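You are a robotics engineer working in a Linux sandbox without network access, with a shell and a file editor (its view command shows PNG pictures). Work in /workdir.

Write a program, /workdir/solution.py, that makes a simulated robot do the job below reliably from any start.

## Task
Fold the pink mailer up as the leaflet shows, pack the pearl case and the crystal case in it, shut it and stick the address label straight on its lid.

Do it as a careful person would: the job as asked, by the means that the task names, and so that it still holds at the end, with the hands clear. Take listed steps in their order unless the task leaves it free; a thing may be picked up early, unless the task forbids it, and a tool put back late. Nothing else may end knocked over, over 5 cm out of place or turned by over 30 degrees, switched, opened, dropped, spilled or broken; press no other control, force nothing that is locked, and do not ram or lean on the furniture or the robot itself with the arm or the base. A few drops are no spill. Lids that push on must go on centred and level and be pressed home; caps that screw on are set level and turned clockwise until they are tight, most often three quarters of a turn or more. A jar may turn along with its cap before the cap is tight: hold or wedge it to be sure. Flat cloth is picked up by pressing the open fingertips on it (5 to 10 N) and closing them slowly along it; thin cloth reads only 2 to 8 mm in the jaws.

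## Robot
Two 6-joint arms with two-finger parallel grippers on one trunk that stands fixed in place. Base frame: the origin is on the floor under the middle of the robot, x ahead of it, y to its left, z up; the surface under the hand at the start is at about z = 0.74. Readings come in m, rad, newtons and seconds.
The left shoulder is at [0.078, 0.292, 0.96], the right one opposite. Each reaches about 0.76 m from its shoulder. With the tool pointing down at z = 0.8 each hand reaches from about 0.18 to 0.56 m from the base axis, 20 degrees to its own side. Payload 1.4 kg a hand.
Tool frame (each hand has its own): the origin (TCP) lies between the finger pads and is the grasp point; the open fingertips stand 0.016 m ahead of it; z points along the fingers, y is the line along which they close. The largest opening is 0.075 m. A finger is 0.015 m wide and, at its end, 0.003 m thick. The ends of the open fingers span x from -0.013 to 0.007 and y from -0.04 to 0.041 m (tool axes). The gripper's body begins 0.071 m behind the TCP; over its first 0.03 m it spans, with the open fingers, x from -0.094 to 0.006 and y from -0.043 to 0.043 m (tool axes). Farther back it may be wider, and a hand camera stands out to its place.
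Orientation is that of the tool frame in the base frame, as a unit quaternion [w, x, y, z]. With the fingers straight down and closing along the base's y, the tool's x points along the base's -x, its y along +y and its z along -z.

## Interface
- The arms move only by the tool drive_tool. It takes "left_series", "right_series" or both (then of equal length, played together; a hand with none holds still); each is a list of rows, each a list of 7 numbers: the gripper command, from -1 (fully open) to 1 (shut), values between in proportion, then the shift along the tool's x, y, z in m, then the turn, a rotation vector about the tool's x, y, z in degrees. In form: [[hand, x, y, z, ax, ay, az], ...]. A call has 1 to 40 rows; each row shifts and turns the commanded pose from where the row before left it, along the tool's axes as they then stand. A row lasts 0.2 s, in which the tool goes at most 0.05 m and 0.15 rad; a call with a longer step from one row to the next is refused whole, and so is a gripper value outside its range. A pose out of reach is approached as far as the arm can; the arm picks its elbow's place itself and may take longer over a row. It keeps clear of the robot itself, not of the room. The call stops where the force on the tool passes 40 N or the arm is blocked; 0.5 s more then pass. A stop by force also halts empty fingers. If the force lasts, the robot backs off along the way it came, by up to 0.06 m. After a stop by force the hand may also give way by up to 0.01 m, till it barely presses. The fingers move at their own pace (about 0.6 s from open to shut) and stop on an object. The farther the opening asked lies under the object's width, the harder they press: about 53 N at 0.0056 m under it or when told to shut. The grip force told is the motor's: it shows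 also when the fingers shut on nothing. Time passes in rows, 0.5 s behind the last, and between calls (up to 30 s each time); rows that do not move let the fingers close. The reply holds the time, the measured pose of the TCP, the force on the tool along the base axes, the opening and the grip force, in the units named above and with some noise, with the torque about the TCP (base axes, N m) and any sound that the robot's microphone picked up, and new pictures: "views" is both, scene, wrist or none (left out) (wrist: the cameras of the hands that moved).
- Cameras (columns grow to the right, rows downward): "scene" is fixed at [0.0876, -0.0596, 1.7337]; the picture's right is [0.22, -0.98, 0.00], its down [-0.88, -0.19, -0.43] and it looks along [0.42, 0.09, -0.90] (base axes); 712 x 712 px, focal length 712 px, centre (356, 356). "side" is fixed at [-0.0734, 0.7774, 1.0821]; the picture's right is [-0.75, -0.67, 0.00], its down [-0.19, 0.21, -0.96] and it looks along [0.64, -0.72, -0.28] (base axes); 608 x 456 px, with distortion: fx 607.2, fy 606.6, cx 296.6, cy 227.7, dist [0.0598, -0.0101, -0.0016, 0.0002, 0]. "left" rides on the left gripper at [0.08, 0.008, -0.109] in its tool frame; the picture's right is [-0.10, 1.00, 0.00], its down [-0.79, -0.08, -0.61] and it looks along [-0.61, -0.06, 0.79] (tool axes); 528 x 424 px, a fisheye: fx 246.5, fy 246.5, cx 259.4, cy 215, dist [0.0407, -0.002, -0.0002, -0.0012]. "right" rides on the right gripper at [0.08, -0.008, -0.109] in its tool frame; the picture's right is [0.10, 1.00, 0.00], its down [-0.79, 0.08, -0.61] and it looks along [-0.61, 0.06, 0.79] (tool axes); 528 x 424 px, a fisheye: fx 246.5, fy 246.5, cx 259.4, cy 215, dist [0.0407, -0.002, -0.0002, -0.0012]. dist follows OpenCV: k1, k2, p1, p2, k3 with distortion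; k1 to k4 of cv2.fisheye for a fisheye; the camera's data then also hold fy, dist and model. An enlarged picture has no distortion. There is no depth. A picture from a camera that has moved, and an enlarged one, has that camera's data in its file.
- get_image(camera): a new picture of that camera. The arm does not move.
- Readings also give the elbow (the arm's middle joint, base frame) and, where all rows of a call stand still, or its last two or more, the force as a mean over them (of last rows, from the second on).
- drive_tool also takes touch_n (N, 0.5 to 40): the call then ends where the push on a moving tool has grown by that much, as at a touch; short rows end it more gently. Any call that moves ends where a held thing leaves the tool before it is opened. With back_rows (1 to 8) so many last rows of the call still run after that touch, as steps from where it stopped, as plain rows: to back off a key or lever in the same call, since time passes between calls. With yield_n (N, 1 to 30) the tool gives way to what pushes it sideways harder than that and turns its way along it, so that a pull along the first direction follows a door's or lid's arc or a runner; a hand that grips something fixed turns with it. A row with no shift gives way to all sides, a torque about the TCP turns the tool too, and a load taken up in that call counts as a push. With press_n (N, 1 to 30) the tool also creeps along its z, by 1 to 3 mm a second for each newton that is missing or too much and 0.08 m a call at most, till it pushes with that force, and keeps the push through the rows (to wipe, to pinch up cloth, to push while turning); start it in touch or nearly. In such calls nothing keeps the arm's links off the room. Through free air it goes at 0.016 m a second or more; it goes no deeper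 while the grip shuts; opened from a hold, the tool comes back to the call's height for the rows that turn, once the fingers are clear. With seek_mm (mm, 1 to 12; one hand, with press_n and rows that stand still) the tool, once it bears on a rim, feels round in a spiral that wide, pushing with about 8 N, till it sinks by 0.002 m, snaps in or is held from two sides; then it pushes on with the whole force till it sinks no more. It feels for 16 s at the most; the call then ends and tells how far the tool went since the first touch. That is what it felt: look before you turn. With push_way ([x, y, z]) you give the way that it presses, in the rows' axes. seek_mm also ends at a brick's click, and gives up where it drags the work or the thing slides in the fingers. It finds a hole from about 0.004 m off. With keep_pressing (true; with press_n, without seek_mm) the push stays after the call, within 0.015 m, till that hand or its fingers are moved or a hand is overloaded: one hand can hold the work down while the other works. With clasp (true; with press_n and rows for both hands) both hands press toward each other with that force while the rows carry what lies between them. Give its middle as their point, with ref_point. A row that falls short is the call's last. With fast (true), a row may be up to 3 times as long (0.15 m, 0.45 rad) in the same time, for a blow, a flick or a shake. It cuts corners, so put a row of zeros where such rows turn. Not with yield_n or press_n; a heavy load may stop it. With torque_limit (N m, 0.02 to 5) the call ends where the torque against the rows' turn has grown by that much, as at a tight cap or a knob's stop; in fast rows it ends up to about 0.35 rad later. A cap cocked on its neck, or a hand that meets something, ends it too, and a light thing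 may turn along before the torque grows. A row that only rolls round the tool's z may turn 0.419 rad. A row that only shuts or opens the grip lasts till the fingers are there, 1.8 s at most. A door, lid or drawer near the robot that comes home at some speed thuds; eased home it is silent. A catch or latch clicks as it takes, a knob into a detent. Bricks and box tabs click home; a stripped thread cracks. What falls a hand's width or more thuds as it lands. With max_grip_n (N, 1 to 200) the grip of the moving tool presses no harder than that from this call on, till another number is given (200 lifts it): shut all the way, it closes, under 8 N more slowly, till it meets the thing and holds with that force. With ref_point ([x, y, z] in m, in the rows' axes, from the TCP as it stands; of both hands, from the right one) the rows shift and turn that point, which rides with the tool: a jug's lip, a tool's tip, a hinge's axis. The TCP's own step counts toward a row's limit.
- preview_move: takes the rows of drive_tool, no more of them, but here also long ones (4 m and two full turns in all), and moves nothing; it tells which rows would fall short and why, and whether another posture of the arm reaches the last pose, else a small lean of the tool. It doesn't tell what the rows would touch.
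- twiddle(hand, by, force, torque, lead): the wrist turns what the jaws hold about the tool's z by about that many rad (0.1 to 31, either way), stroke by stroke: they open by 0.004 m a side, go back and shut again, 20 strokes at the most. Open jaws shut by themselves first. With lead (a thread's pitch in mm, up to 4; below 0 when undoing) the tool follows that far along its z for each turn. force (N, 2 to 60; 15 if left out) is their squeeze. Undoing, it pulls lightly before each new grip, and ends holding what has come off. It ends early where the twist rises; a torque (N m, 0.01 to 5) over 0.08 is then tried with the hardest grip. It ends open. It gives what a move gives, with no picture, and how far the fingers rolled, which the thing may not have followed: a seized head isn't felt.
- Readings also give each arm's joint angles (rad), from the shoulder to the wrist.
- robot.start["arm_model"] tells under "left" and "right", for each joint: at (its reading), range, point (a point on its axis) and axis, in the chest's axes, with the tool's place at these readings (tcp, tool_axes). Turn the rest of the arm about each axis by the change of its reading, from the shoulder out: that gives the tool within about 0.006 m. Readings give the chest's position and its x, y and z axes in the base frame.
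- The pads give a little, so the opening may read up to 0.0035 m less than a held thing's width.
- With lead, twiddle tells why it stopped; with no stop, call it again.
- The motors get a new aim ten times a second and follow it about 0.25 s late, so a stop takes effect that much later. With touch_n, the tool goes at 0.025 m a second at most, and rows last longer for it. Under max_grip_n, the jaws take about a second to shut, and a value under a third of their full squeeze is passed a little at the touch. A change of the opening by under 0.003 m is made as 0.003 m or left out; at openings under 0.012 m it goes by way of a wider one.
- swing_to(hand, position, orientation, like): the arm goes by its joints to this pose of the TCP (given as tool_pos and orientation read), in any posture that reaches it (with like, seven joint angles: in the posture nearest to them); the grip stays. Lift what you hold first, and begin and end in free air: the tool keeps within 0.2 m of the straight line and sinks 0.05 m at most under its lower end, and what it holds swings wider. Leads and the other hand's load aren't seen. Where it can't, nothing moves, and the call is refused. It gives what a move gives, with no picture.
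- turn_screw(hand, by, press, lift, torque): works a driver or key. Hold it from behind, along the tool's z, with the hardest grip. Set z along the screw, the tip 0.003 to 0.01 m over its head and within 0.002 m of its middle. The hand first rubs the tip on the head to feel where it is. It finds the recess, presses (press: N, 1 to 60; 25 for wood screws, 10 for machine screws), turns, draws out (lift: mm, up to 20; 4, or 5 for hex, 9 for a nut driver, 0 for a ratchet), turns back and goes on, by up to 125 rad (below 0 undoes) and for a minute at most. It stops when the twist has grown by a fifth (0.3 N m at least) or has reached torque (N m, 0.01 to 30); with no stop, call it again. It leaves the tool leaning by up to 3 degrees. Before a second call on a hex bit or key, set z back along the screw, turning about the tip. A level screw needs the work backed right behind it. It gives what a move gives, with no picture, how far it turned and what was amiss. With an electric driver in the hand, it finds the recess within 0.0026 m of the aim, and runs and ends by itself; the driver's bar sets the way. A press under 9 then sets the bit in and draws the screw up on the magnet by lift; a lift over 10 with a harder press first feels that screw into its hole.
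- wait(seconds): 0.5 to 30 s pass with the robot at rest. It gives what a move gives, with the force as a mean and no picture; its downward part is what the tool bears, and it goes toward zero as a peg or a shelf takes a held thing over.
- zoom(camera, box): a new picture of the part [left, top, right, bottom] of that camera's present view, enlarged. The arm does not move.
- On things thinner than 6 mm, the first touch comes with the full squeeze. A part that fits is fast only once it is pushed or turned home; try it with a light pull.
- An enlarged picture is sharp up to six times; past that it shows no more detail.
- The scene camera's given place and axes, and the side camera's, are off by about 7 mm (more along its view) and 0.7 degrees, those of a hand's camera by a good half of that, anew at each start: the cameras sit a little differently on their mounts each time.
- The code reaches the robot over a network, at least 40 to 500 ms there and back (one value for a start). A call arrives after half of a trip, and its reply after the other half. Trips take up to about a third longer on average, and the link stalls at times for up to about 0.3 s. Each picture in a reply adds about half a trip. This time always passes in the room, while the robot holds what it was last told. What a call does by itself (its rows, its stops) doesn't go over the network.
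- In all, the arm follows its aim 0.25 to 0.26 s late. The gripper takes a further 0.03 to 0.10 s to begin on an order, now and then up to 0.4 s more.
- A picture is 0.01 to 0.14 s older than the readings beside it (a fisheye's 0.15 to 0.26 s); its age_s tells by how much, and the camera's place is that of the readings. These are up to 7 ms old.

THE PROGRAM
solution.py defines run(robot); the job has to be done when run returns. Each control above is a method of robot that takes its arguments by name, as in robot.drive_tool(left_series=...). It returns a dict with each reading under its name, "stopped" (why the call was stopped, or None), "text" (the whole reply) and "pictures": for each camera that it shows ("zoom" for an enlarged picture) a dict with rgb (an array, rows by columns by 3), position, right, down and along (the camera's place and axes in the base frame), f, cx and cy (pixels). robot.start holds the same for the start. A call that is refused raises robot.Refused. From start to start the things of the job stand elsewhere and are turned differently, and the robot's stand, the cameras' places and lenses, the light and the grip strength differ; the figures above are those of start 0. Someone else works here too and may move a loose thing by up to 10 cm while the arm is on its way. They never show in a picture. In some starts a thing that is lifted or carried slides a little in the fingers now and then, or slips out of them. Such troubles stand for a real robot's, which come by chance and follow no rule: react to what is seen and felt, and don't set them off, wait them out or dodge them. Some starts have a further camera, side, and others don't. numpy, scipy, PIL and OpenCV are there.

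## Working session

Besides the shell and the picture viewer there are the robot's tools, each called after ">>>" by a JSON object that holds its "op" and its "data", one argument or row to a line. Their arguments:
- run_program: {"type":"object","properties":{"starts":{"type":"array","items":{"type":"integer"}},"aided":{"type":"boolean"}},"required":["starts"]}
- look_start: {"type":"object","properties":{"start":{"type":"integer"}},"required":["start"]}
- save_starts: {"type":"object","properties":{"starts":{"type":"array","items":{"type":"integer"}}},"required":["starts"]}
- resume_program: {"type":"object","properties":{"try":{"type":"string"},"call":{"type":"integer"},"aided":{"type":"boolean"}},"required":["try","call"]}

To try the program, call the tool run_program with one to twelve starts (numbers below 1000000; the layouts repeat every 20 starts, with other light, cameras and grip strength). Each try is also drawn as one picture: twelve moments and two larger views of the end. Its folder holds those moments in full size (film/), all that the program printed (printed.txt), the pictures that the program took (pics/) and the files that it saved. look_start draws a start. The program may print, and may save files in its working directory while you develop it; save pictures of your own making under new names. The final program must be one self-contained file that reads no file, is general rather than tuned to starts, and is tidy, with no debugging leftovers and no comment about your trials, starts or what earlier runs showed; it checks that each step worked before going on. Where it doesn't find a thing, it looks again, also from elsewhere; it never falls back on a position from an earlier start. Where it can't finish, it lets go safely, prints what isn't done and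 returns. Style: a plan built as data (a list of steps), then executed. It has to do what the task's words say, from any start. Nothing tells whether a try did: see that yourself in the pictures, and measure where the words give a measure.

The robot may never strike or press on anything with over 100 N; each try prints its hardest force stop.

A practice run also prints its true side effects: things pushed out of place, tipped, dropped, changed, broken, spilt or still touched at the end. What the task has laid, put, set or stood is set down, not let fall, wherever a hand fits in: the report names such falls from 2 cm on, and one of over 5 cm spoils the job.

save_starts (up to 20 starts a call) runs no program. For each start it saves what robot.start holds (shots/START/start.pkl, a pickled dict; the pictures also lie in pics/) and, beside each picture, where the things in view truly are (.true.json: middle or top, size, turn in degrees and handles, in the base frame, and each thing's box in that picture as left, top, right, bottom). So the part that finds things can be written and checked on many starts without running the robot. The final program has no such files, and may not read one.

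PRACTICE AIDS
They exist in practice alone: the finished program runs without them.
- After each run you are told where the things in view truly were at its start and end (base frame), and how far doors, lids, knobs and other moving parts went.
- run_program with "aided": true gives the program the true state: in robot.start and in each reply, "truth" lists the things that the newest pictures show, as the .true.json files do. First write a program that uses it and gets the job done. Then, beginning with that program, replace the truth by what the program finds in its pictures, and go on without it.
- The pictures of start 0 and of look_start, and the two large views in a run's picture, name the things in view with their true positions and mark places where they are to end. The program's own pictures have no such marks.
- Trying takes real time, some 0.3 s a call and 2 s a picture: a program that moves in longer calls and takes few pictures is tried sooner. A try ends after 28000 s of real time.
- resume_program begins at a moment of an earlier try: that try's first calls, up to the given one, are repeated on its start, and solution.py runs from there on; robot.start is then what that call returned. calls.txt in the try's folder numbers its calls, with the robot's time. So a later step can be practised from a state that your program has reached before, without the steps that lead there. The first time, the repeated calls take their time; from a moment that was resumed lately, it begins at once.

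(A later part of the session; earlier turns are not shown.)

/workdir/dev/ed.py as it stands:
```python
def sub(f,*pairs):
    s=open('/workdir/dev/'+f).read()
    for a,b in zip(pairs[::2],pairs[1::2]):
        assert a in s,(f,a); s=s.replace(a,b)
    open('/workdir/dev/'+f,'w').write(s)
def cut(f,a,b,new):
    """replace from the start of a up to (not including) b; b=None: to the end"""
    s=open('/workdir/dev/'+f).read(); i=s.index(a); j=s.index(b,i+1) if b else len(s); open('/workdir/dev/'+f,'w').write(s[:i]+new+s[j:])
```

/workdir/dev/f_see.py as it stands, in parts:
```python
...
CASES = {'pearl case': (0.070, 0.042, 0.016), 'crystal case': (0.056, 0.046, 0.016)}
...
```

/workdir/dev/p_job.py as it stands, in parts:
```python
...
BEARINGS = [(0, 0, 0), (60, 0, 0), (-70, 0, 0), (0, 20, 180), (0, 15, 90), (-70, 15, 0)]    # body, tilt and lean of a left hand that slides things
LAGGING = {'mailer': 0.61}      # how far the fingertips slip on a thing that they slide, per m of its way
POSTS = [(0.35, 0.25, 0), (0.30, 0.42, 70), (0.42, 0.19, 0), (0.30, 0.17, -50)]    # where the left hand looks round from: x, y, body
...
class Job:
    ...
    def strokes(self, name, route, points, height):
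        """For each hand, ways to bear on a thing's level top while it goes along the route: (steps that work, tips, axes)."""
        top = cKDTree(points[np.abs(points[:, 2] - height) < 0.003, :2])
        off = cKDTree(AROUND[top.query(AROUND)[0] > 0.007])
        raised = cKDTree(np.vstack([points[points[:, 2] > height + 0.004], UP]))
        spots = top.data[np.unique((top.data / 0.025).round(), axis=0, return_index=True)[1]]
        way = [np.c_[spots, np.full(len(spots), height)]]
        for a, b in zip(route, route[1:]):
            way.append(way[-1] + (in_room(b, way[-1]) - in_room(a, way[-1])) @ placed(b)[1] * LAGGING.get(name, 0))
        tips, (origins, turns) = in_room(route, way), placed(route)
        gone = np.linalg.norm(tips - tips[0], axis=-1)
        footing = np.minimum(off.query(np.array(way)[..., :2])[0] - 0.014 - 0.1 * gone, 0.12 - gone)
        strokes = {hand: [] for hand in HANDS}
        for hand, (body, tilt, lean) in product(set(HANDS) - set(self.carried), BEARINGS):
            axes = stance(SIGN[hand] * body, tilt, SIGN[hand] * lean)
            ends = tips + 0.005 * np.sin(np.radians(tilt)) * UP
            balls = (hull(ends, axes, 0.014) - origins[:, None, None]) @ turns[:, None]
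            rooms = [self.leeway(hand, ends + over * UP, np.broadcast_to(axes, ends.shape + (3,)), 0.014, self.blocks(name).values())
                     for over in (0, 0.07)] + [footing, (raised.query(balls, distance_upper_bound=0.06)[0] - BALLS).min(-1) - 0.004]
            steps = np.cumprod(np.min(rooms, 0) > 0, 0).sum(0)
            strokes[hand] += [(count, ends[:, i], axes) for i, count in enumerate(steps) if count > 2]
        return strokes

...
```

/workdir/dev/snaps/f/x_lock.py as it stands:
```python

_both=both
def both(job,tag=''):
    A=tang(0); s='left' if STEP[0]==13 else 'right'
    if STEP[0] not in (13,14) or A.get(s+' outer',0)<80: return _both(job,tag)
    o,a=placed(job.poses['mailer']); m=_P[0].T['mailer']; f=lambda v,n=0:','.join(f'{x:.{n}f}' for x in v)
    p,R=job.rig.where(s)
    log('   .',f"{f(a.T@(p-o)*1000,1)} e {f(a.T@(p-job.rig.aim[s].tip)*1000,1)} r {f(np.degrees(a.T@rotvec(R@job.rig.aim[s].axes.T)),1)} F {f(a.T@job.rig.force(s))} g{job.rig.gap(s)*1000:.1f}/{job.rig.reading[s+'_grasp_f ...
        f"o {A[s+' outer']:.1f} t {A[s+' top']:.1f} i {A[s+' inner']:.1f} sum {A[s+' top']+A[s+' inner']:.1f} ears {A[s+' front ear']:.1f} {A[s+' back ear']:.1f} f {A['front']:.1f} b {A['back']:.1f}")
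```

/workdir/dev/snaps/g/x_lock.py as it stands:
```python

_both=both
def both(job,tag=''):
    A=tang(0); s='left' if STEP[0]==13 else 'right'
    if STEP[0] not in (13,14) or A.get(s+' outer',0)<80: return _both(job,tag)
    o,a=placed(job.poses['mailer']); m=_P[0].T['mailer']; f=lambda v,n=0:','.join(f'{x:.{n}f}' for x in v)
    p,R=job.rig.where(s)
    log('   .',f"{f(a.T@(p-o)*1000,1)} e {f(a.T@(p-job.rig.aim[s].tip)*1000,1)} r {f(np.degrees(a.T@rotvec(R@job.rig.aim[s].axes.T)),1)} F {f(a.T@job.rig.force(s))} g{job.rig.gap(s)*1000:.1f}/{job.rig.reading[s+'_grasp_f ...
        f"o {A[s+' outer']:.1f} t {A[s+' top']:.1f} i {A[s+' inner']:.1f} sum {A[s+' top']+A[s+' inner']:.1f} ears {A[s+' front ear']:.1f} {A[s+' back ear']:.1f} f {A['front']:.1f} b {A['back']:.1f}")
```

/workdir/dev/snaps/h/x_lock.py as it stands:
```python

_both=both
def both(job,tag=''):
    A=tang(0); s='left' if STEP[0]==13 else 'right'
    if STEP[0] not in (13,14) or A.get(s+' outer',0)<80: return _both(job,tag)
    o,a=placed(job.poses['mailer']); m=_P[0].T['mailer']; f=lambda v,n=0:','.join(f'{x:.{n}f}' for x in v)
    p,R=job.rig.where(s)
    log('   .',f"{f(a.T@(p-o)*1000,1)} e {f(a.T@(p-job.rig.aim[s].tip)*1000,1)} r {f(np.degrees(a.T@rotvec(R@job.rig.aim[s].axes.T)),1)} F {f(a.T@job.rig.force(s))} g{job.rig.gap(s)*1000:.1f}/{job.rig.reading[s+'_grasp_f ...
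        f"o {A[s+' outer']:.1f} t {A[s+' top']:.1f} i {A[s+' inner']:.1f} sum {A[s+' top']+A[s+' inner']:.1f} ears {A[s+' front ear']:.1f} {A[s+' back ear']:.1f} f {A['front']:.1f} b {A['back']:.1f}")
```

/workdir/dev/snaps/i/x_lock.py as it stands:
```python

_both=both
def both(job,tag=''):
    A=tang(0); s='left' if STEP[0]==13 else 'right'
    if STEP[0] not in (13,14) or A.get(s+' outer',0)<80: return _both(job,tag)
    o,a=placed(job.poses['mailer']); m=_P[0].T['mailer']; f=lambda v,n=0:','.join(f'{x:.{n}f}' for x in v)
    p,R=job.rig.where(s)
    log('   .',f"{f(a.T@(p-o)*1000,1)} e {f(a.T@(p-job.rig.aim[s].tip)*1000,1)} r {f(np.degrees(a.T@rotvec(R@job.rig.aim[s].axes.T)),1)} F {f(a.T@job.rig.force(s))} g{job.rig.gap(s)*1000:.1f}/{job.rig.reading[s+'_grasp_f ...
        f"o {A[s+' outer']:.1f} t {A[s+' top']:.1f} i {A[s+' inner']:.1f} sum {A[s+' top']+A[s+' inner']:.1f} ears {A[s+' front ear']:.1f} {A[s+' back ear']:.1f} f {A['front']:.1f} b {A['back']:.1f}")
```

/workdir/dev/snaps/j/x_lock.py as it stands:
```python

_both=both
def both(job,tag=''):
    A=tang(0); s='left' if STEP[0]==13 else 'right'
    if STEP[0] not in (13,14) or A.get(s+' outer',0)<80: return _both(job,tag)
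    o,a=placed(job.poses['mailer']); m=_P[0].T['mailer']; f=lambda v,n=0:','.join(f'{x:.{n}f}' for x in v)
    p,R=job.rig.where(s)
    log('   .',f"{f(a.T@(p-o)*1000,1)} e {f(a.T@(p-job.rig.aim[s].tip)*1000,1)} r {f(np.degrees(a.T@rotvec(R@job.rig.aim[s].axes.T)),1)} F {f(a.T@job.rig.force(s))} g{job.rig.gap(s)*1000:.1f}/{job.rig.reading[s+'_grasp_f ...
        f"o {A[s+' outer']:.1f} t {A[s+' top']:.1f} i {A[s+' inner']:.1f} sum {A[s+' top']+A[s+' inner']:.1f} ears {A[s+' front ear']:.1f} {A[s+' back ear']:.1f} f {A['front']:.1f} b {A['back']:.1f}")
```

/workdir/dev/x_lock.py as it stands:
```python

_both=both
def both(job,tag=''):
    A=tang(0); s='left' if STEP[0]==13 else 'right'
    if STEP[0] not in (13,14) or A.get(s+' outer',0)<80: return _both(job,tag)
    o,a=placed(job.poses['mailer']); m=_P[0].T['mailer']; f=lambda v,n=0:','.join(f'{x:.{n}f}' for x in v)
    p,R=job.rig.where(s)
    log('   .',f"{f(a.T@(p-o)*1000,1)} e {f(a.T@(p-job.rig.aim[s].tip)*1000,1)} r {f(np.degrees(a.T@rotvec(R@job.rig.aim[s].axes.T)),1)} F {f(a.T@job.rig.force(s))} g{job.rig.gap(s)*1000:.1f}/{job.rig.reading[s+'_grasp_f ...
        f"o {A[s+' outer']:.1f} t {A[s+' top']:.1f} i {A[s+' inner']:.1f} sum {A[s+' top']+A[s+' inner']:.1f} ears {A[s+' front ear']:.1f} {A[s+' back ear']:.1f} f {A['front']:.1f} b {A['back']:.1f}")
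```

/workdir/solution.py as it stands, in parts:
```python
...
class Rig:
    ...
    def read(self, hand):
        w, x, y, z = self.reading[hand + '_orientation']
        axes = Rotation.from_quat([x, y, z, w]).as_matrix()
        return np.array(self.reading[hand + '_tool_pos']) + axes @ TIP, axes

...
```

```bash
cd /workdir/dev; python3 - <<'E'
import sys
sys.path.insert(0,'/workdir/dev')
from ed import *
sub('p_job.py',"""LAGGING = {'mailer': 0.61}      # how far""","""LAGGING = {'mailer': 0.61} | dict.fromkeys(CASES, 0.25)     # how far""")
sub('p_job.py',"""LAGGING.get(name, 0))""","""LAGGING[name])""")
E
cat c_flat.py d_cal.py e_card.py; sed -n '175,299p' f_see.py
```

```text
# ---------------------------------------------------------------- the flat blank in pictures

def mirrored(half):
    return np.array(half + [(-x, y) for x, y in half[::-1] if x]) / 1000


EAR = [(89.4, 54.7), (133, 54.7), (137, 58.7), (137, 88.8), (112.3, 103), (89.4, 104.7)]
WING = [(82.4, 108), (90, 109.5), (98, 113.5), (104.5, 119), (115, 131), (127.7, 151), (127.7, 185.3), (82.4, 201)]
TUCK = [(77.5, 207), (77.5, 233), (75.5, 241.5), (70.5, 249), (63.5, 253.3), (55.5, 254.7)]
NOTCH = [(0, -95.3), (5.5, -96.8), (9.5, -100.8), (11, -106.3)]
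OUTLINE = mirrored(
    NOTCH + [(89.4, -106.3)] + [(x, -y) for x, y in EAR[:0:-1]]
    + [(92, -54.7), (92, -53), (146.7, -53), (146.7, -49.7), (204.7, -46.6), (204.7, -37.5), (207, -36),
       (207, 36), (204.7, 37.5), (204.7, 46.6), (146.7, 49.7), (146.7, 53), (92, 53), (92, 54.7)]
    + EAR[1:] + [(89.4, 106.3), (82.4, 106.3)] + WING + [(82.4, 207)] + TUCK)
SLOTS = [np.array([(x + a, y + b) for a, b in ((-2.1, -11), (-2.1, 11), (2.1, 11), (2.1, -11))]) / 1000
         for x in (-86.3, 86.3) for y in (-27.3, 27.3)]
CARD = 0.0016


def edge_points(polygons, step=0.004):
    """Points along the edges of level polygons, and the edges' directions."""
    points, directions = [], []
    for polygon in polygons:
        for a, b in zip(polygon, np.roll(polygon, -1, 0)):
            length = np.linalg.norm(b - a)
            if length > 0.007:
                along = np.arange(0.002, length - 0.0015, step)
                along += (length - along[-1] - along[0]) / 2
                points += list(a + along[:, None] * (b - a) / length)
                directions += [(b - a) / length] * len(along)
    return np.c_[points, np.zeros(len(points))], np.c_[directions, np.zeros(len(points))]


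def blank_edges():
    points, directions = edge_points([OUTLINE] + SLOTS)
    x, y = np.abs(points[:, 0]), np.abs(points[:, 1])
    clear = (x < 0.206) & ~((np.abs(y - 0.054) < 0.0015) & (x < 0.137))
    return points[clear] + CARD * UP, directions[clear]


def pinkness(rgb):
    """1 on the mailer's card and 0 elsewhere, whatever the light."""
    smooth = cv2.GaussianBlur(rgb.astype(np.float32), (0, 0), 0.7)
    red, green, blue = np.moveaxis(smooth, -1, 0)
    tint = (red + blue - 2 * green) / (red + green + blue + 120)
    card = tint[(red > 110) & (tint > 0.05)]
    level = 0.5 * np.median(card) if card.size > 100 else 0.05
    return np.clip(tint / level - 0.5, 0, 1) * np.clip((red - 55) / 40, 0, 1), smooth


def find_blank(view):
    """The pose of the flat blank that best covers the pink in the picture, and the share that is seen."""
    pink, smooth = pinkness(view.from_above(view.rgb))
    wood = (smooth[..., 0] > 1.2 * smooth[..., 1]) & (smooth[..., 2] < 0.85 * smooth[..., 1])
    score = (pink - 0.15 - wood * (1 - pink)).astype(np.float32)
    best = (-np.inf,)
    for angle in range(-180, 180, 3):
        shape = np.zeros((111, 111), np.float32)
        corners = OUTLINE @ turn(UP, angle)[:2, :2].T / CELL + 55
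        cv2.fillPoly(shape, [np.round(corners[:, ::-1] * 16).astype(np.int32)], 1.0, cv2.LINE_8, 4)
        _, top, _, (column, row) = cv2.minMaxLoc(cv2.matchTemplate(score, shape, cv2.TM_CCORR))
        best = max(best, (top / shape.sum(), *GRID[row + 55, column + 55, :2], angle))
    return np.array(best[1:]), best[0]


def fit_to_blank(view, pose, reaches=(30, 20, 12, 8, 5, 3, 3, 2)):
    """Shift and turn the view's camera till the flat blank's edges fit. Returns how many edge points do."""
    origin, axes = placed(pose)
    points, directions = blank_edges()
    points, directions = origin + points @ axes.T, directions @ axes.T
    pink, smooth = pinkness(view.rgb)
    light = 0.4 * smooth[..., 0] + 0.6 * smooth[..., 2]
    dark = (smooth[..., 0] < 60).astype(np.float32)
    pivot = view.position + view.axes[:, 2] * (view.position[2] - TABLE) * 0.8
    for reach in reaches:
        pixels = view.project(points)
        tangent = unit(view.project(points + 0.001 * directions) - pixels)
        normal = np.c_[-tangent[:, 1], tangent[:, 0]]
        stride = max(0.25, reach / 20)
        k = int(round(max(1.0, reach / 8) / stride))
        offsets = np.arange(-int(reach / stride) - 2 * k, int(reach / stride) + 2 * k + 1) * stride
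        lines = pixels[:, None] + offsets[:, None] * normal[:, None]
        p, b, d = (view.sample(image, lines) for image in (pink, light, dark))
        offsets = offsets[2 * k:-2 * k]
        step = (p[:, :-4 * k] + p[:, k:-3 * k] - p[:, 3 * k:-k] - p[:, 4 * k:]) / 2
        if reach <= 5:
            merit = (b[:, k:-3 * k] - b[:, 3 * k:-k]) / (b[:, :-4 * k] + 20) * (step > 0.25) / 0.08
        else:
            merit = step * (1 - np.maximum(d[:, 4 * k:], d[:, 3 * k:-k])) * (1 - 0.3 * np.abs(offsets) / reach) / 0.4
        miss, good = peaks(merit, offsets)
        good &= view.inside(pixels) & ((points - view.position) @ view.axes[:, 2] > 0.02)
        if good.sum() < 15:
            return 0
        slopes = []
        for nudge in np.eye(6) * 1e-4:
            moved = (points[good] - pivot - nudge[:3]) @ rot(nudge[3:]) + pivot
            slopes.append(((view.project(moved) - pixels[good]) * normal[good]).sum(1) / 1e-4)
        prior = np.diag([2500.0] * 3 + [100.0] * 3) * (10 if reach > 8 else 1)
        change, left = robust_step(np.array(slopes).T, miss[good], max(0.35, reach / 6), prior)
        view.position = pivot + rot(change[3:]) @ (view.position - pivot) + change[:3]
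        view.axes = rot(change[3:]) @ view.axes
        pivot = pivot + change[:3]
    return int((np.abs(left) < 0.7).sum())


def peaks(merit, offsets):
    """Where each row of merits is highest, and whether that is a true peak above 1."""
    top = merit.argmax(1)
    inner = np.clip(top, 1, merit.shape[1] - 2)
    a, b, c = (merit[np.arange(len(top)), inner + i] for i in (-1, 0, 1))
    fine = np.clip(0.5 * (a - c) / (a - 2 * b + c - 1e-9), -1, 1)
    return offsets[inner] + fine * (offsets[1] - offsets[0]), (b > 1) & (top == inner)


def robust_step(slopes, miss, scale, prior, pull=0.0):
    change = np.zeros(slopes.shape[1])
    for widen in (3, 3, 2, 1, 1, 1, 1):
        weight = 1 / (1 + ((miss - slopes @ change) / (scale * widen)) ** 2) ** 2 / scale ** 2
        change = np.linalg.solve(slopes.T @ (slopes * weight[:, None]) + prior, slopes.T @ (weight * miss) + pull)
    return change, miss - slopes @ change


# ---------------------------------------------------------------- calibration on the blank

NAIL = np.array([0.006, 0.0016, -0.0003])   # the fingertip's corner that a hand camera sees, from TIP
SURVEY = [  # ahead, toward the hand's own side, height, body, tilt, lean
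    (0.00, 0.08, 0.10, 0, 0, 0), (0.04, 0.00, 0.09, 45, 25, 90), (0.06, -0.10, 0.09, 10, 30, 150),
    (-0.05, -0.08, 0.10, -50, 20, 60), (0.07, 0.03, 0.09, -80, 30, 180), (0.04, 0.10, 0.11, -20, 20, -140),
    (0.00, 0.10, 0.09, 40, 15, -70)]


def parked(hand):
    return Aim(np.array([0.30, SIGN[hand] * 0.43, 0.95]), DOWN, OPENING)


def nail_pixel(view):
    """Where the dark finger that enters an enlarged picture from below ends."""
    red = cv2.GaussianBlur(view.rgb[..., 0], (0, 0), 1.5)
    height, width = red.shape
    ground = np.median(red[:height // 4])
    finger = np.percentile(red[-height // 8:], 10)
    _, labels = cv2.connectedComponents((red < (ground + finger) / 2).astype(np.uint8))
    found = np.bincount(labels[-1], minlength=2)[1:]
    if not found.any() or np.percentile(red[:height // 3], 2) < 1.4 * finger + 15:
        return None
    rows, columns = np.nonzero(labels == found.argmax() + 1)
    top = rows.min()
    end = columns[rows == top + int(view.focal[0] * 0.005)]
    if top < 5 or not 0.008 < (np.ptp(end) + 1) / view.focal[0] < 0.045:
        return None
    return np.array([end.mean() + 0.5, top])


def sight_nails(rig, hand):
    """Rays from the hand's camera to the corners of its fingertips: (point in the tool frame, ray in the camera's)."""
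    gap, rays = rig.gap(hand), []
    for side in ((-1, 1) if gap > 0.01 else (0,)):
        corner = NAIL * [1, side, 1] + [0, side * gap / 2, 0]
        tip, axes = rig.where(hand)
        close = rig.see(hand, tip + axes @ (corner - [0, 0, 0.002]), 24)
        pixel = nail_pixel(close)
        if pixel is not None:
            rays.append((corner, rig.camera(hand)[1].T @ close.axes @ unit(np.r_[(pixel - close.centre) / close.focal, 1])))
    return rays


def sight_blank(rig, hand, pose):
    """The arm's posture as read, and its camera's pose in the blank's frame as seen."""
    view = rig.see(hand)
    if fit_to_blank(view, pose) < 70:
        return None
    origin, axes = placed(pose)
    return hand, rig.posture(hand), axes.T @ (view.position - origin), axes.T @ view.axes


def solve_calibration(rig, sights, nails, pose, doubt):
    """Fit the arms' errors, the cameras' mounts and the blank's pose to the sights. Returns the pose and each misfit."""
    columns = {h: [np.array(c) for c in zip(*(sight[1:] for sight in sights if sight[0] == h))] for h in HANDS}
    spread = np.r_[np.tile([0.01, 0.007, 0.01, 0.06, 0.04, 0.06] + [0.004] * 3 + [0.005] * 3 + [0.003, 0.003], 2),
                   doubt, doubt, 0.6 * doubt]

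    def unpack(x):
        for i, hand in enumerate(HANDS):
            arm, own = rig.arms[hand], x[14 * i:14 * i + 14]
            arm.tune(own[:6], own[12:])
            arm.mount = (arm.stated[0] + own[6:9], rot(own[9:12]) @ arm.stated[1])
        return pose + x[28:] * [1, 1, 57.3]

    def misfit(x):
        origin, axes = placed(unpack(x))
        errors, rays = [], []
        for hand, (postures, positions, cameras) in columns.items():
            arm = rig.arms[hand]
            tips, tools = arm.pose_at(postures)
            seen = axes @ cameras @ arm.mount[1].T
            errors.append(np.c_[(origin + positions @ axes.T - seen @ arm.mount[0] - tips) / 0.0007,
                                rotvec(seen @ tools.transpose(0, 2, 1)) / 0.002])
            rays += [(unit((corner - arm.mount[0]) @ arm.mount[1]) - ray) / 0.0015 for corner, ray in nails[hand]]
        return np.concatenate([np.vstack(errors).ravel(), *rays, x / spread])

    fit = least_squares(misfit, np.zeros(31), loss='soft_l1', f_scale=1.5, x_scale=0.01)
    return unpack(fit.x), np.linalg.norm(fit.fun[:6 * len(sights)].reshape(-1, 6)[:, :3], axis=1) * 0.0007


def calibrate(rig):
    """Show the blank to both hand cameras from several postures and learn how far the readings are off. Returns its pose."""
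    rig.travel({h: rig.direct(h, parked(h)) for h in HANDS}, rest=3)
    for camera in ('scene', 'left', 'right', 'scene'):
        view = rig.see(camera)
        pose, share = find_blank(view)
        if share < 0.3:
            continue
        pose, _, share = find_card([view], pose, dict.fromkeys(CREASES, 0.0))
        log('blank', camera, pose, share)
        middle = np.clip(pose[:2] + 0.05 * heading(pose[2] + 90)[:2], [0.33, -0.035], [0.37, 0.035])
        sights, nails = [], {h: [] for h in HANDS}
        for hand in HANDS:
            side = SIGN[hand]
            for i, (ahead, aside, height, body, tilt, lean) in enumerate(SURVEY):
                tip = np.array([middle[0] + ahead, middle[1] + side * aside, TABLE + height])
                goal = Aim(tip, stance(side * body, tilt, side * lean), OPENING * (i != 1))
                rig.travel({hand: rig.direct(hand, goal)}, rest=3)
                sights.append(sight_blank(rig, hand, pose))
                if len(nails[hand]) < 5:
                    nails[hand] += sight_nails(rig, hand)
            rig.travel({hand: rig.direct(hand, parked(hand))})
        sights = [sight for sight in sights if sight]
        if min(sum(sight[0] == h for sight in sights) for h in HANDS) < 5:
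            continue
        pose, misfit = solve_calibration(rig, sights, nails, pose, 0.009 if camera == 'scene' and share > 0.5 else 0.06)
        log('calibration', pose, np.round(misfit * 1000, 1), [len(nails[h]) for h in HANDS], [np.degrees(a.offsets).round(1) for a in rig.arms.values()])
        if np.sort(misfit)[-2] < 0.003:
            for h in HANDS:
                rig.aim[h] = Aim(*rig.arms[h].pose_at(rig.arms[h].posture(*rig.command[h])), OPENING, FREE)
            for name in set(rig.lenses) - set(HANDS):
                fix_camera(rig, name, pose)
            return pose
    raise Trouble('the flat mailer was not found')


def fix_camera(rig, name, pose):
    """Find a fixed camera's true pose from where it shows the blank."""
    view = rig.see(name, in_room(pose, np.c_[OUTLINE, 0 * OUTLINE[:, 0]]), 25)
    if view:
        position, axes = view.position, view.axes
        count = fit_to_blank(view, pose, (45, 30, 20, 12, 8, 5, 3, 3, 2))
        log('camera', name, count, view.position - position)
        if count > 90 and np.linalg.norm(view.position - position) < 0.06:
            rig.fixed[name] = (view.position, view.axes @ axes.T)


# ---------------------------------------------------------------- the mailer as hinged panels

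def cut_panels():
    """Each panel's parent, a point on its crease, the way it runs from there when flat, and its outline (mm)."""
    def band(half, near, far):
        return [(-half, near), (half, near), (half, far), (-half, far)]

    def both(half):
        return [tuple(p) for p in mirrored(half) * 1000]

    panels = {'base': (None, (0, 0), (0, 0), band(92, -52.4, 52.4)),
              'front': ('base', (0, -52.4), (0, -1), both(NOTCH + [(89.4, -106.3), (89.4, -52.4)])),
              'back': ('base', (0, 52.4), (0, 1), band(89.4, 52.4, 106.4)),
              'lid': ('back', (0, 106.4), (0, 1), band(82.4, 106.4, 207.3)),
              'tuck': ('lid', (0, 207.3), (0, 1), both(TUCK))}
    parts = [('front ear', 'front', 89.4, [(x, -y) for x, y in EAR]), ('back ear', 'back', 89.4, EAR),
             ('wing', 'lid', 82.4, WING), ('outer', 'base', 92, [(92, -53), (146.6, -53), (146.6, 53), (92, 53)]),
             ('top', 'outer', 146.6, [(146.6, -49.7), (152.4, -49.7), (152.4, 49.7), (146.6, 49.7)]),
             ('inner', 'top', 152.4, [(152.4, -49.7), (204.7, -46.6), (204.7, 46.6), (152.4, 49.7)])]
    for side, way in (('left', -1), ('right', 1)):
        for name, parent, crease, outline in parts:
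            panels[f'{side} {name}'] = (parent if parent in panels else f'{side} {parent}', (way * crease, 0), (way, 0),
                                        [(way * x, y) for x, y in outline])
    return panels


PANELS = cut_panels()
PIVOT = 0.8     # height of the creases' axes over the table, mm


def fold(angles):
    """Turn and shift (mm) that take each panel from the flat blank to its place at these crease angles."""
    moves = {'base': (np.eye(3), np.zeros(3))}
    for name, (parent, crease, way, _) in list(PANELS.items())[1:]:
        spin, point = turn(np.cross([*way, 0], UP), angles.get(name, 0.0)), np.array([*crease, PIVOT])
        axes, shift = moves[parent]
        moves[name] = (axes @ spin, axes @ (point - spin @ point) + shift)
    return moves


def on_panel(name, point, angles):
    """Where a point of the flat blank (mm) lies when it is folded."""
    axes, shift = fold(angles)[name]
    return axes @ point + shift


def cover_panels(step=9.0):
    """Points all over each panel of the flat blank (mm)."""
    covers = {}
    for name, (_, _, _, outline) in PANELS.items():
        outline = np.array(outline, np.float32)
        lines = [np.linspace(a, b, int((b - a) / step) + 2) for a, b in zip(outline.min(0), outline.max(0))]
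        points = [p for p in np.stack(np.meshgrid(*lines), -1).reshape(-1, 2) if cv2.pointPolygonTest(outline, p.tolist(), True) > -0.1]
        covers[name] = np.array([(*p, PIVOT) for p in points + list(outline)])
    return covers


COVERS = cover_panels()


def card_points(angles, outline=False):
    """Points on the folded card, or only its panels' corners, in the mailer's frame (m)."""
    parts = {name: COVERS[name][-len(PANELS[name][3]):] if outline else COVERS[name] for name in PANELS}
    return np.vstack([parts[name] @ axes.T + shift for name, (axes, shift) in fold(angles).items()]) / 1000

def unhidden(view, turns, shifts, points, own=-1):
    """Which points (mm) no panel but their own hides from the view."""
    local = (np.vstack([points, 1000 * view.position]) - shifts[:, None]) @ turns
    share = (PIVOT - local[:, :-1, 2]) / (local[:, -1:, 2] - local[:, :-1, 2] + 1e-9)
    hits = local[:, :-1, :2] + share[..., None] * (local[:, -1:, :2] - local[:, :-1, :2])
    return np.all([(share[i] < 0) | (share[i] > 1) | (own == i) | ((hits[i] @ sides[:, :2].T + sides[:, 2]).max(1) > 0.5)
                   for i, sides in enumerate(CONVEX)], 0)


def card_edges(views, state, panels=None):
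    """For each view, the borders of those faces of the panels that it can see."""
    turns, shifts = folded(state)
    plain = np.r_[np.abs(state[3:]), 90][ON_CREASE] > 35
    rim = Edges(*(column[plain if panels is None else plain & panels[RIM.part]] for column in RIM))
    points, along, inward = (np.einsum('nij,nj->ni', turns[rim.part], column) for column in rim[:3])
    normal = turns[rim.part, :, 2]
    points += shifts[rim.part] + PIVOT * normal
    edges = []
    for view in views:
        eye = 1000 * view.position
        facing = (unit(eye - points) * normal).sum(1)
        face = points + PIVOT * np.sign(facing)[:, None] * normal
        free = (np.abs(facing) > 0.12) & (face[:, 2] > 1000 * TABLE - 1) & ((face - eye) @ view.axes[:, 2] > 20)
        free &= unhidden(view, turns, shifts, face + 2 * inward, rim.part)
        edges.append(Edges(face[free] / 1000, along[free], inward[free], rim.part[free]))
    return edges


def card_motions(state):
    turns, shifts = folded(state)
    pivots = np.array([turns[i] @ (*PANELS[name][1], PIVOT) + shifts[i] for i, name in enumerate(CREASES, 1)]) / 1000
    axes = np.array([turns[i] @ np.cross((*PANELS[name][2], 0), UP) for i, name in enumerate(CREASES, 1)])
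    return lambda edges: np.concatenate([sliding(edges.points, state[:3]),
                                         turned_about(edges.points[:, None], pivots, axes) * CARRIED[edges.part, :, None]], 1)


def cover_score(views, points):
    """How well sets of points fall on pink rather than on the table."""
    total = 0
    for view in views:
        colours = view.colours
        total = total + view.sample(cv2.blur(0.5 * colours.pink - colours.wood, (3, 3)), view.project(points))
    return total / len(views)


def place_card(views, state, doubtful):
    """The pose near the given one at which the card, folded as it is, covers the pink best."""
    turns, shifts = folded(np.r_[0, 0, 0, state[3:]])
    part, flat = RIM.part[::5], (RIM.points + 2.5 * RIM.inward + PIVOT * UP)[::5]
    points = (np.einsum('nij,nj->ni', turns[part], flat) + shifts[part]) / 1000 - TABLE * UP
    weights = np.where(doubtful[part], 0.25, 1.0)
    pose, steps = state[:3], np.mgrid[-2:3, -2:3, -2:3].reshape(3, -1).T
    for size in (0.03, 0.02, 0.012, 0.007, 0.004, 0.002):
        poses = pose + steps * size * np.array([1, 1, 400])
        pose = poses[np.argmax(cover_score(views, in_room(poses, points)) @ weights / weights.sum()
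                               - np.abs(poses - state[:3]) @ [0.15, 0.15, 0.0004])]
    return pose


def pink_middle(views, pose, angles):
    """The pose that puts the card's middle where the views agree on most pink."""
    points = card_points(angles)
    spots = summits(density(views, 'pink', np.median(points[:, 2]), 0.15), 1, 0.02)
    return pose + np.r_[spots[0] - in_room(pose, points).mean(0)[:2], 0] if len(spots) else pose


def search_crease(views, state, k, changed):
    """The angle of one crease that the edges of its panels bear out best; one that was left alone has to be seen elsewhere to change."""
    def merit(angle):
        trial = np.r_[state[:3 + k], angle, state[4 + k:]]
        borne = (support(views, card_edges(views, trial, CARRIED[:, k]), slack=0.0015) - 0.55).sum()
        return borne - min(abs(angle - state[3 + k]), 10) / 10 * (2 if changed else 12)

    best = max([state[3 + k], *(np.arange(-30, 100, 2.5) if CREASES[k] in ('back', 'lid') else range(0, 151, 5))], key=merit)
    return best if changed or merit(best) > -6 else state[3 + k]


def snapped(angles, locked):
    """The angles with those of the locked side walls, and of what they hold, made exact."""
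    for side in locked:
        angles = angles | {f'{side} {name}': 89.7 for name in ('outer', 'top', 'inner', 'front ear', 'back ear')}
        angles.update(back=90.0, lid=min(angles['lid'] + angles['back'] - 90, 91.0))
    return angles


def find_card(views, pose, angles, bent=(), doubt=0.01):
    """The mailer's pose and creases near those expected, and the share of its edges that the views bear out."""
    state = np.r_[pose, [angles[name] for name in CREASES]]
    changed = np.isin(CREASES, list(bent))
    doubtful = CARRIED[:, changed].any(1)

    def settle(state, reaches, panels=None):
        loose = changed | (np.abs(state[3:]) > 4)
        spread, expected = np.r_[doubt, doubt, 500 * doubt, np.where(changed, 8, np.where(loose, 4, 0.7))], state * np.r_[1, 1, 1, loose]
        for reach in reaches:
            state = refine(views, card_edges(views, state, panels), card_motions(state), spread, state, expected, reach)
        return state

    def start_from(pose):
        trial = np.r_[pose, state[3:]]
        trial[:3] += vote(views, card_edges(views, trial, ~doubtful), card_motions(trial), NUDGES)
        return settle(trial, (0.003, 0.002), ~doubtful)

    state = max([start_from(pose), start_from(place_card(views, state, doubtful))],
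                key=lambda trial: (support(views, card_edges(views, trial, ~doubtful)) - 0.3).sum())
    for k in range(len(CREASES)):
        shares = support(views, card_edges(views, state, np.arange(len(PANELS)) == k + 1))
        if changed[k] or len(shares) > 15 and shares.mean() < 0.5:
            state[3 + k] = search_crease(views, state, k, changed[k])
    state = settle(state, (0.003, 0.002, 0.0012, 0.0012))
    shares = support(views, card_edges(views, state))
    return state[:3], dict(zip(CREASES, state[3:])), shares.sum() / (len(shares) + 40)


# ---------------------------------------------------------------- the cases and the label in pictures

CASES = {'pearl case': (0.070, 0.042, 0.016), 'crystal case': (0.056, 0.046, 0.016)}
HUES = {'pearl case': 'blue', 'crystal case': 'green'}
LABEL = (0.06, 0.08)
FEEDER = (0.12, 0.118, 0.075)
FEEDER_BEHIND = 0.0428      # from the label's middle to the feeder's, along the label's y
LABEL_RIM = border(np.array([(-500, -500), (500, -500), (500, 500), (-500, 500)]) * LABEL, 3.0)
```

```bash
cd /workdir/dev && ./snap k; ./bld x_lock.py; timeout 500 ./dry 17 2>&1 | tail -15
```

```text
built 133074
17 2:30,0,-90r14 3:30,0,-90r14 5:32,0,-90r14 10:32,0,-78r12 11:32,0,-102r13 12:32,0,-90r14 13:38,-4,-84r14 14:38,10,-90r14 Fp 19:38,0,-90r14 P447,1,35,00005r 23:37,0,-90r14 58s ok
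```

```bash
cd /workdir/dev && ./fin; cd /workdir; wc solution.py; python3 -c "import ast;ast.parse(open('solution.py').read())"; grep -n "log\b\|log(\|truth\|pickle\|open(" solution.py | head -20; python3 -m pyflakes solution.py 2>&1 | head; md5sum solution.py
```

```text
final 124306 2453 lines
  2453  15951 124306 solution.py
789:        self.look = np.stack([np.log(self.light + 12), 4 * self.red, 6 * self.yellow], -1)
python3.13: No module named pyflakes
64fc589eef057de2c4fa529a4156edcb  solution.py
```

>>> {"op": "run_program", "data": {
  "starts": [100,101,102,103,104,105,106,107,108,109],
  "aided": false
}}

```text
start 100: the program ran to its end; ended at 1045 s after 499 calls; force stops 0; side effects: none; picture: runs/126_start100/film.png
truly, at the start (base frame, m): pink mailer middle [0.447, 0.032, 0.741], turned -81.0 degrees; pearl case middle [0.569, 0.256, 0.748], turned 124.0 degrees; pink mailer inside top [0.451, 0.033, 0.742], turned -81.0 degrees; crystal case middle [0.394, 0.397, 0.748], turned -64.0 degrees; address label middle [0.505, -0.27, 0.815], turned -115.0 degrees; pink mailer right front ear middle [0.386, -0.09, 0.741], turned to -0.0 degrees (shut 90.0, open 0.0); pink mailer front wall middle [0.368, 0.02, 0.741], turned to 0.0 degrees (shut 90.0, open 0.0); pink mailer left inner wall middle [0.42, 0.209, 0.741], turned to 0.0 degrees (shut 90.0, open 0.0); pink mailer left front ear middle [0.353, 0.131, 0.741], turned to -0.0 degrees (shut 90.0, open 0.0); pink mailer left wall top middle [0.424, 0.18, 0.741], turned to 0.0 degrees (shut 90.0, open 0.0); pink mailer right outer wall middle [0.465, -0.086, 0.741], turned to -0.0 degrees (shut 90.0, open 0.0); pink mailer right wall top middle [0.469, -0.116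, 0.741], turned to 0.0 degrees (shut 90.0, open 0.0); pink mailer left outer wall middle [0.429, 0.15, 0.741], turned to -0.0 degrees (shut 90.0, open 0.0); pink mailer right inner wall middle [0.474, -0.145, 0.741], turned to 0.0 degrees (shut 90.0, open 0.0); pink mailer right back ear middle [0.541, -0.067, 0.741], turned to 0.0 degrees (shut 90.0, open 0.0); pink mailer left back ear middle [0.507, 0.154, 0.741], turned to 0.0 degrees (shut 90.0, open 0.0)
truly, at the end (base frame, m): pink mailer middle [0.365, -0.006, 0.778], turned -113.0 degrees; pearl case middle [0.569, 0.256, 0.748], turned 124.0 degrees; pink mailer inside top [0.368, -0.007, 0.776], turned -113.0 degrees; crystal case middle [0.394, 0.397, 0.748], turned -64.0 degrees; address label middle [0.505, -0.27, 0.815], turned -115.0 degrees; pink mailer right inner wall middle [0.302, -0.172, 0.786], turned to 21.5 degrees (shut 90.0, open 0.0); pink mailer left front ear middle [0.397, 0.079, 0.824], turned to 86.6 degrees (shut 90.0, open 0.0); pink mailer right wall top middle [0.307, -0.144, 0.779], turned to 0.3 degrees (shut 90.0, open 0.0); label feeder middle [0.544, -0.288, 0.777], turned -115.0 degrees; pink mailer right front ear middle [0.327, -0.084, 0.824], turned to 96.3 degrees (shut 90.0, open 0.0); pink mailer right back ear middle [0.385, -0.117, 0.763], turned to 76.5 degrees (shut 90.0, open 0.0); pink mailer left wall top middle [0.444, 0.098, 0.81], turned to 30.5 degrees (shut 90.0, open 0.0); pink mailer right lid wing middle [0.457, -0.156, 0.741], turned to -0.1 degrees (shut 90.0, open 0.0); pink mailer right outer wall middle [0.318, -0.116, 0.778], turned to 0.7 degrees (shut 90.0, open 0.0); pink mailer left outer wall middle [0.422, 0.089, 0.793], turned to 51.2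 degrees (shut 90.0, open 0.0); pink mailer left inner wall middle [0.444, 0.072, 0.82], turned to 73.2 degrees (shut 90.0, open 0.0)
truly, parts that move: pink mailer right front ear turns from 90 (shut) to 0 (open) degrees: -0 at the start, -20.8 to 162.4 on the way, 96.3 at the end; pink mailer front wall turns from 90 (shut) to 0 (open) degrees: 0 at the start, 0 to 145 on the way, 79.1 at the end; pink mailer left inner wall turns from 90 (shut) to 0 (open) degrees: 0 at the start, 0 to 135.8 on the way, 73.2 at the end; pink mailer left front ear turns from 90 (shut) to 0 (open) degrees: -0 at the start, -20.8 to 163.2 on the way, 86.6 at the end; pink mailer left wall top turns from 90 (shut) to 0 (open) degrees: 0 at the start, -2 to 57.2 on the way, 30.5 at the end; pink mailer right outer wall turns from 90 (shut) to 0 (open) degrees: -0 at the start, -0.1 to 1.1 on the way, 0.7 at the end; pink mailer right wall top turns from 90 (shut) to 0 (open) degrees: 0 at the start, -1.7 to 2 on the way, 0.3 at the end; pink mailer left outer wall turns from 90 (shut) to 0 (open) degrees: -0 at the start, -0.2 to 90.6 on the way, 51.2 at the end
Could not lock the left side wall: the mailer is not where it was. Not done: lock the left side wall; lock the right side wall; pack the pearl case; pack the crystal case; fold the right wing; fold the left wing; fold the tuck flap; shut the lid; peel the label off its feeder; lay the label on the lid; press the label on.

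start 101: the program ran to its end; ended at 1573 s after 686 calls; force stops 0; side effects: none; picture: runs/126_start101/film.png
truly, at the start (base frame, m): pink mailer middle [0.361, -0.129, 0.741], turned -109.0 degrees; pearl case middle [0.492, 0.115, 0.748], turned -180.0 degrees; pink mailer inside top [0.365, -0.13, 0.742], turned -109.0 degrees; crystal case middle [0.619, 0.053, 0.748], turned -18.0 degrees; address label middle [0.53, -0.431, 0.815], turned -93.0 degrees; pink mailer right back ear middle [0.398, -0.26, 0.741], turned to 0.0 degrees (shut 90.0, open 0.0); pink mailer right outer wall middle [0.322, -0.242, 0.741], turned to -0.0 degrees (shut 90.0, open 0.0); pink mailer right wall top middle [0.312, -0.27, 0.741], turned to 0.0 degrees (shut 90.0, open 0.0); pink mailer right inner wall middle [0.302, -0.298, 0.741], turned to 0.0 degrees (shut 90.0, open 0.0); pink mailer back wall middle [0.436, -0.155, 0.741], turned to -0.0 degrees (shut 90.0, open 0.0); pink mailer right lid wing middle [0.477, -0.278, 0.741], turned to 0.0 degrees (shut 90.0, open 0.0); pink mailer right front ear middle [0.25, -0.209, 0.741], turned to -0.0 degrees (shut 90.0, open 0.0); pink mailer lid middle [0.51, -0.181, 0.741], turned to -0.0 degrees (shut 90.0, open 0.0); pink mailer front wall middle [0.286, -0.103, 0.741], turned to 0.0 degrees (shut 90.0, open 0.0); pink mailer left back ear middle [0.471, -0.049, 0.741], turned to 0.0 degrees (shut 90.0, open 0.0); pink mailer tuck flap middle [0.58, -0.205, 0.741], turned to -0.0 degrees (shut 90.0, open 0.0)
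truly, at the end (base frame, m): pink mailer middle [0.322, 0.001, 0.741], turned -92.0 degrees; pink mailer inside top [0.326, 0.001, 0.742], turned -92.0 degrees; address label middle [0.322, -0.017, 0.795], turned -92.0 degrees; pink mailer left wall top middle [0.325, 0.091, 0.796], turned to 91.7 degrees (shut 90.0, open 0.0); pink mailer left outer wall middle [0.325, 0.094, 0.769], turned to 89.5 degrees (shut 90.0, open 0.0); pink mailer right wall top middle [0.319, -0.088, 0.796], turned to 83.5 degrees (shut 90.0, open 0.0); pink mailer left lid wing middle [0.324, 0.084, 0.774], turned to 89.4 degrees (shut 90.0, open 0.0); pink mailer left front ear middle [0.295, 0.092, 0.767], turned to 89.6 degrees (shut 90.0, open 0.0); pink mailer left inner wall middle [0.324, 0.087, 0.769], turned to 87.5 degrees (shut 90.0, open 0.0); pink mailer right outer wall middle [0.319, -0.091, 0.769], turned to 89.5 degrees (shut 90.0, open 0.0); pink mailer right lid wing middle [0.319, -0.081, 0.774], turned to 90.5 degrees (shut 90.0, open 0.0); pink mailer right inner wall middle [0.319, -0.085, 0.77], turned to 95.7 degrees (shut 90.0, open 0.0); pink mailer lid middle [0.322, 0.001, 0.794], turned to 91.2 degrees (shut 90.0, open 0.0); label feeder middle [0.573, -0.433, 0.777], turned -93.0 degrees; pink mailer front wall middle [0.269, 0.003, 0.768], turned to 89.2 degrees (shut 90.0, open 0.0); pink mailer tuck flap middle [0.272, 0.003, 0.767], turned to 88.3 degrees (shut 90.0, open 0.0)
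truly, parts that move: pink mailer right back ear turns from 90 (shut) to 0 (open) degrees: 0 at the start, 0 to 156.7 on the way, 89.5 at the end; pink mailer right outer wall turns from 90 (shut) to 0 (open) degrees: -0 at the start, -0.2 to 90.5 on the way, 89.5 at the end; pink mailer right wall top turns from 90 (shut) to 0 (open) degrees: 0 at the start, -0.2 to 85.3 on the way, 83.5 at the end; pink mailer right inner wall turns from 90 (shut) to 0 (open) degrees: 0 at the start, 0 to 137.9 on the way, 95.7 at the end; pink mailer back wall turns from 90 (shut) to 0 (open) degrees: -0 at the start, -0.1 to 91.4 on the way, 91.3 at the end; pink mailer right lid wing turns from 90 (shut) to 0 (open) degrees: 0 at the start, 0 to 152.8 on the way, 90.5 at the end; pink mailer right front ear turns from 90 (shut) to 0 (open) degrees: -0 at the start, -13.7 to 161.6 on the way, 89.5 at the end; pink mailer lid turns from 90 (shut) to 0 (open) degrees: -0 at the start, -26.9 to 91.5 on the way, 91.2 at the end
The mailer is folded, packed, shut and labelled.

start 102: the program ran to its end; ended at 1662 s after 884 calls; force stops 0; side effects: none; picture: runs/126_start102/film.png
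truly, at the start (base frame, m): pink mailer middle [0.278, -0.149, 0.741], turned -158.0 degrees; pearl case middle [0.35, 0.066, 0.748], turned -157.0 degrees; pink mailer inside top [0.279, -0.153, 0.742], turned -158.0 degrees; crystal case middle [0.565, 0.102, 0.748], turned -16.0 degrees; address label middle [0.141, -0.522, 0.815], turned -166.0 degrees; pink mailer front wall middle [0.248, -0.076, 0.741], turned to 0.0 degrees (shut 90.0, open 0.0); pink mailer left front ear middle [0.352, -0.034, 0.741], turned to -0.0 degrees (shut 90.0, open 0.0); pink mailer right lid wing middle [0.243, -0.335, 0.741], turned to 0.0 degrees (shut 90.0, open 0.0); pink mailer right back ear middle [0.204, -0.263, 0.741], turned to 0.0 degrees (shut 90.0, open 0.0); pink mailer lid middle [0.337, -0.295, 0.741], turned to -0.0 degrees (shut 90.0, open 0.0); pink mailer left outer wall middle [0.388, -0.104, 0.741], turned to -0.0 degrees (shut 90.0, open 0.0); pink mailer back wall middle [0.308, -0.223, 0.741], turned to -0.0 degrees (shut 90.0, open 0.0); pink mailer right front ear middle [0.145, -0.119, 0.741], turned to -0.0 degrees (shut 90.0, open 0.0); pink mailer left wall top middle [0.416, -0.092, 0.741], turned to 0.0 degrees (shut 90.0, open 0.0); pink mailer tuck flap middle [0.366, -0.364, 0.741], turned to -0.0 degrees (shut 90.0, open 0.0); pink mailer left inner wall middle [0.444, -0.081, 0.741], turned to 0.0 degrees (shut 90.0, open 0.0)
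truly, at the end (base frame, m): pink mailer middle [0.447, -0.083, 0.741], turned -79.0 degrees; pink mailer inside top [0.45, -0.082, 0.742], turned -79.0 degrees; address label middle [0.151, -0.563, 0.815], turned -164.0 degrees; label feeder middle [0.151, -0.564, 0.777], turned -166.0 degrees; pink mailer right wall top middle [0.464, -0.171, 0.796], turned to 82.4 degrees (shut 90.0, open 0.0); pink mailer right front ear middle [0.434, -0.176, 0.767], turned to 89.5 degrees (shut 90.0, open 0.0); pink mailer right outer wall middle [0.464, -0.173, 0.769], turned to 89.5 degrees (shut 90.0, open 0.0); pink mailer right lid wing middle [0.462, -0.164, 0.774], turned to 89.3 degrees (shut 90.0, open 0.0); pink mailer right inner wall middle [0.463, -0.167, 0.77], turned to 96.8 degrees (shut 90.0, open 0.0); leaflet middle [0.64, -0.322, 0.873], turned -130.0 degrees; pink mailer front wall middle [0.395, -0.093, 0.768], turned to 89.3 degrees (shut 90.0, open 0.0); pink mailer tuck flap middle [0.397, -0.093, 0.767], turned to 88.2 degrees (shut 90.0, open 0.0); pink mailer lid middle [0.447, -0.083, 0.794], turned to 91.3 degrees (shut 90.0, open 0.0)
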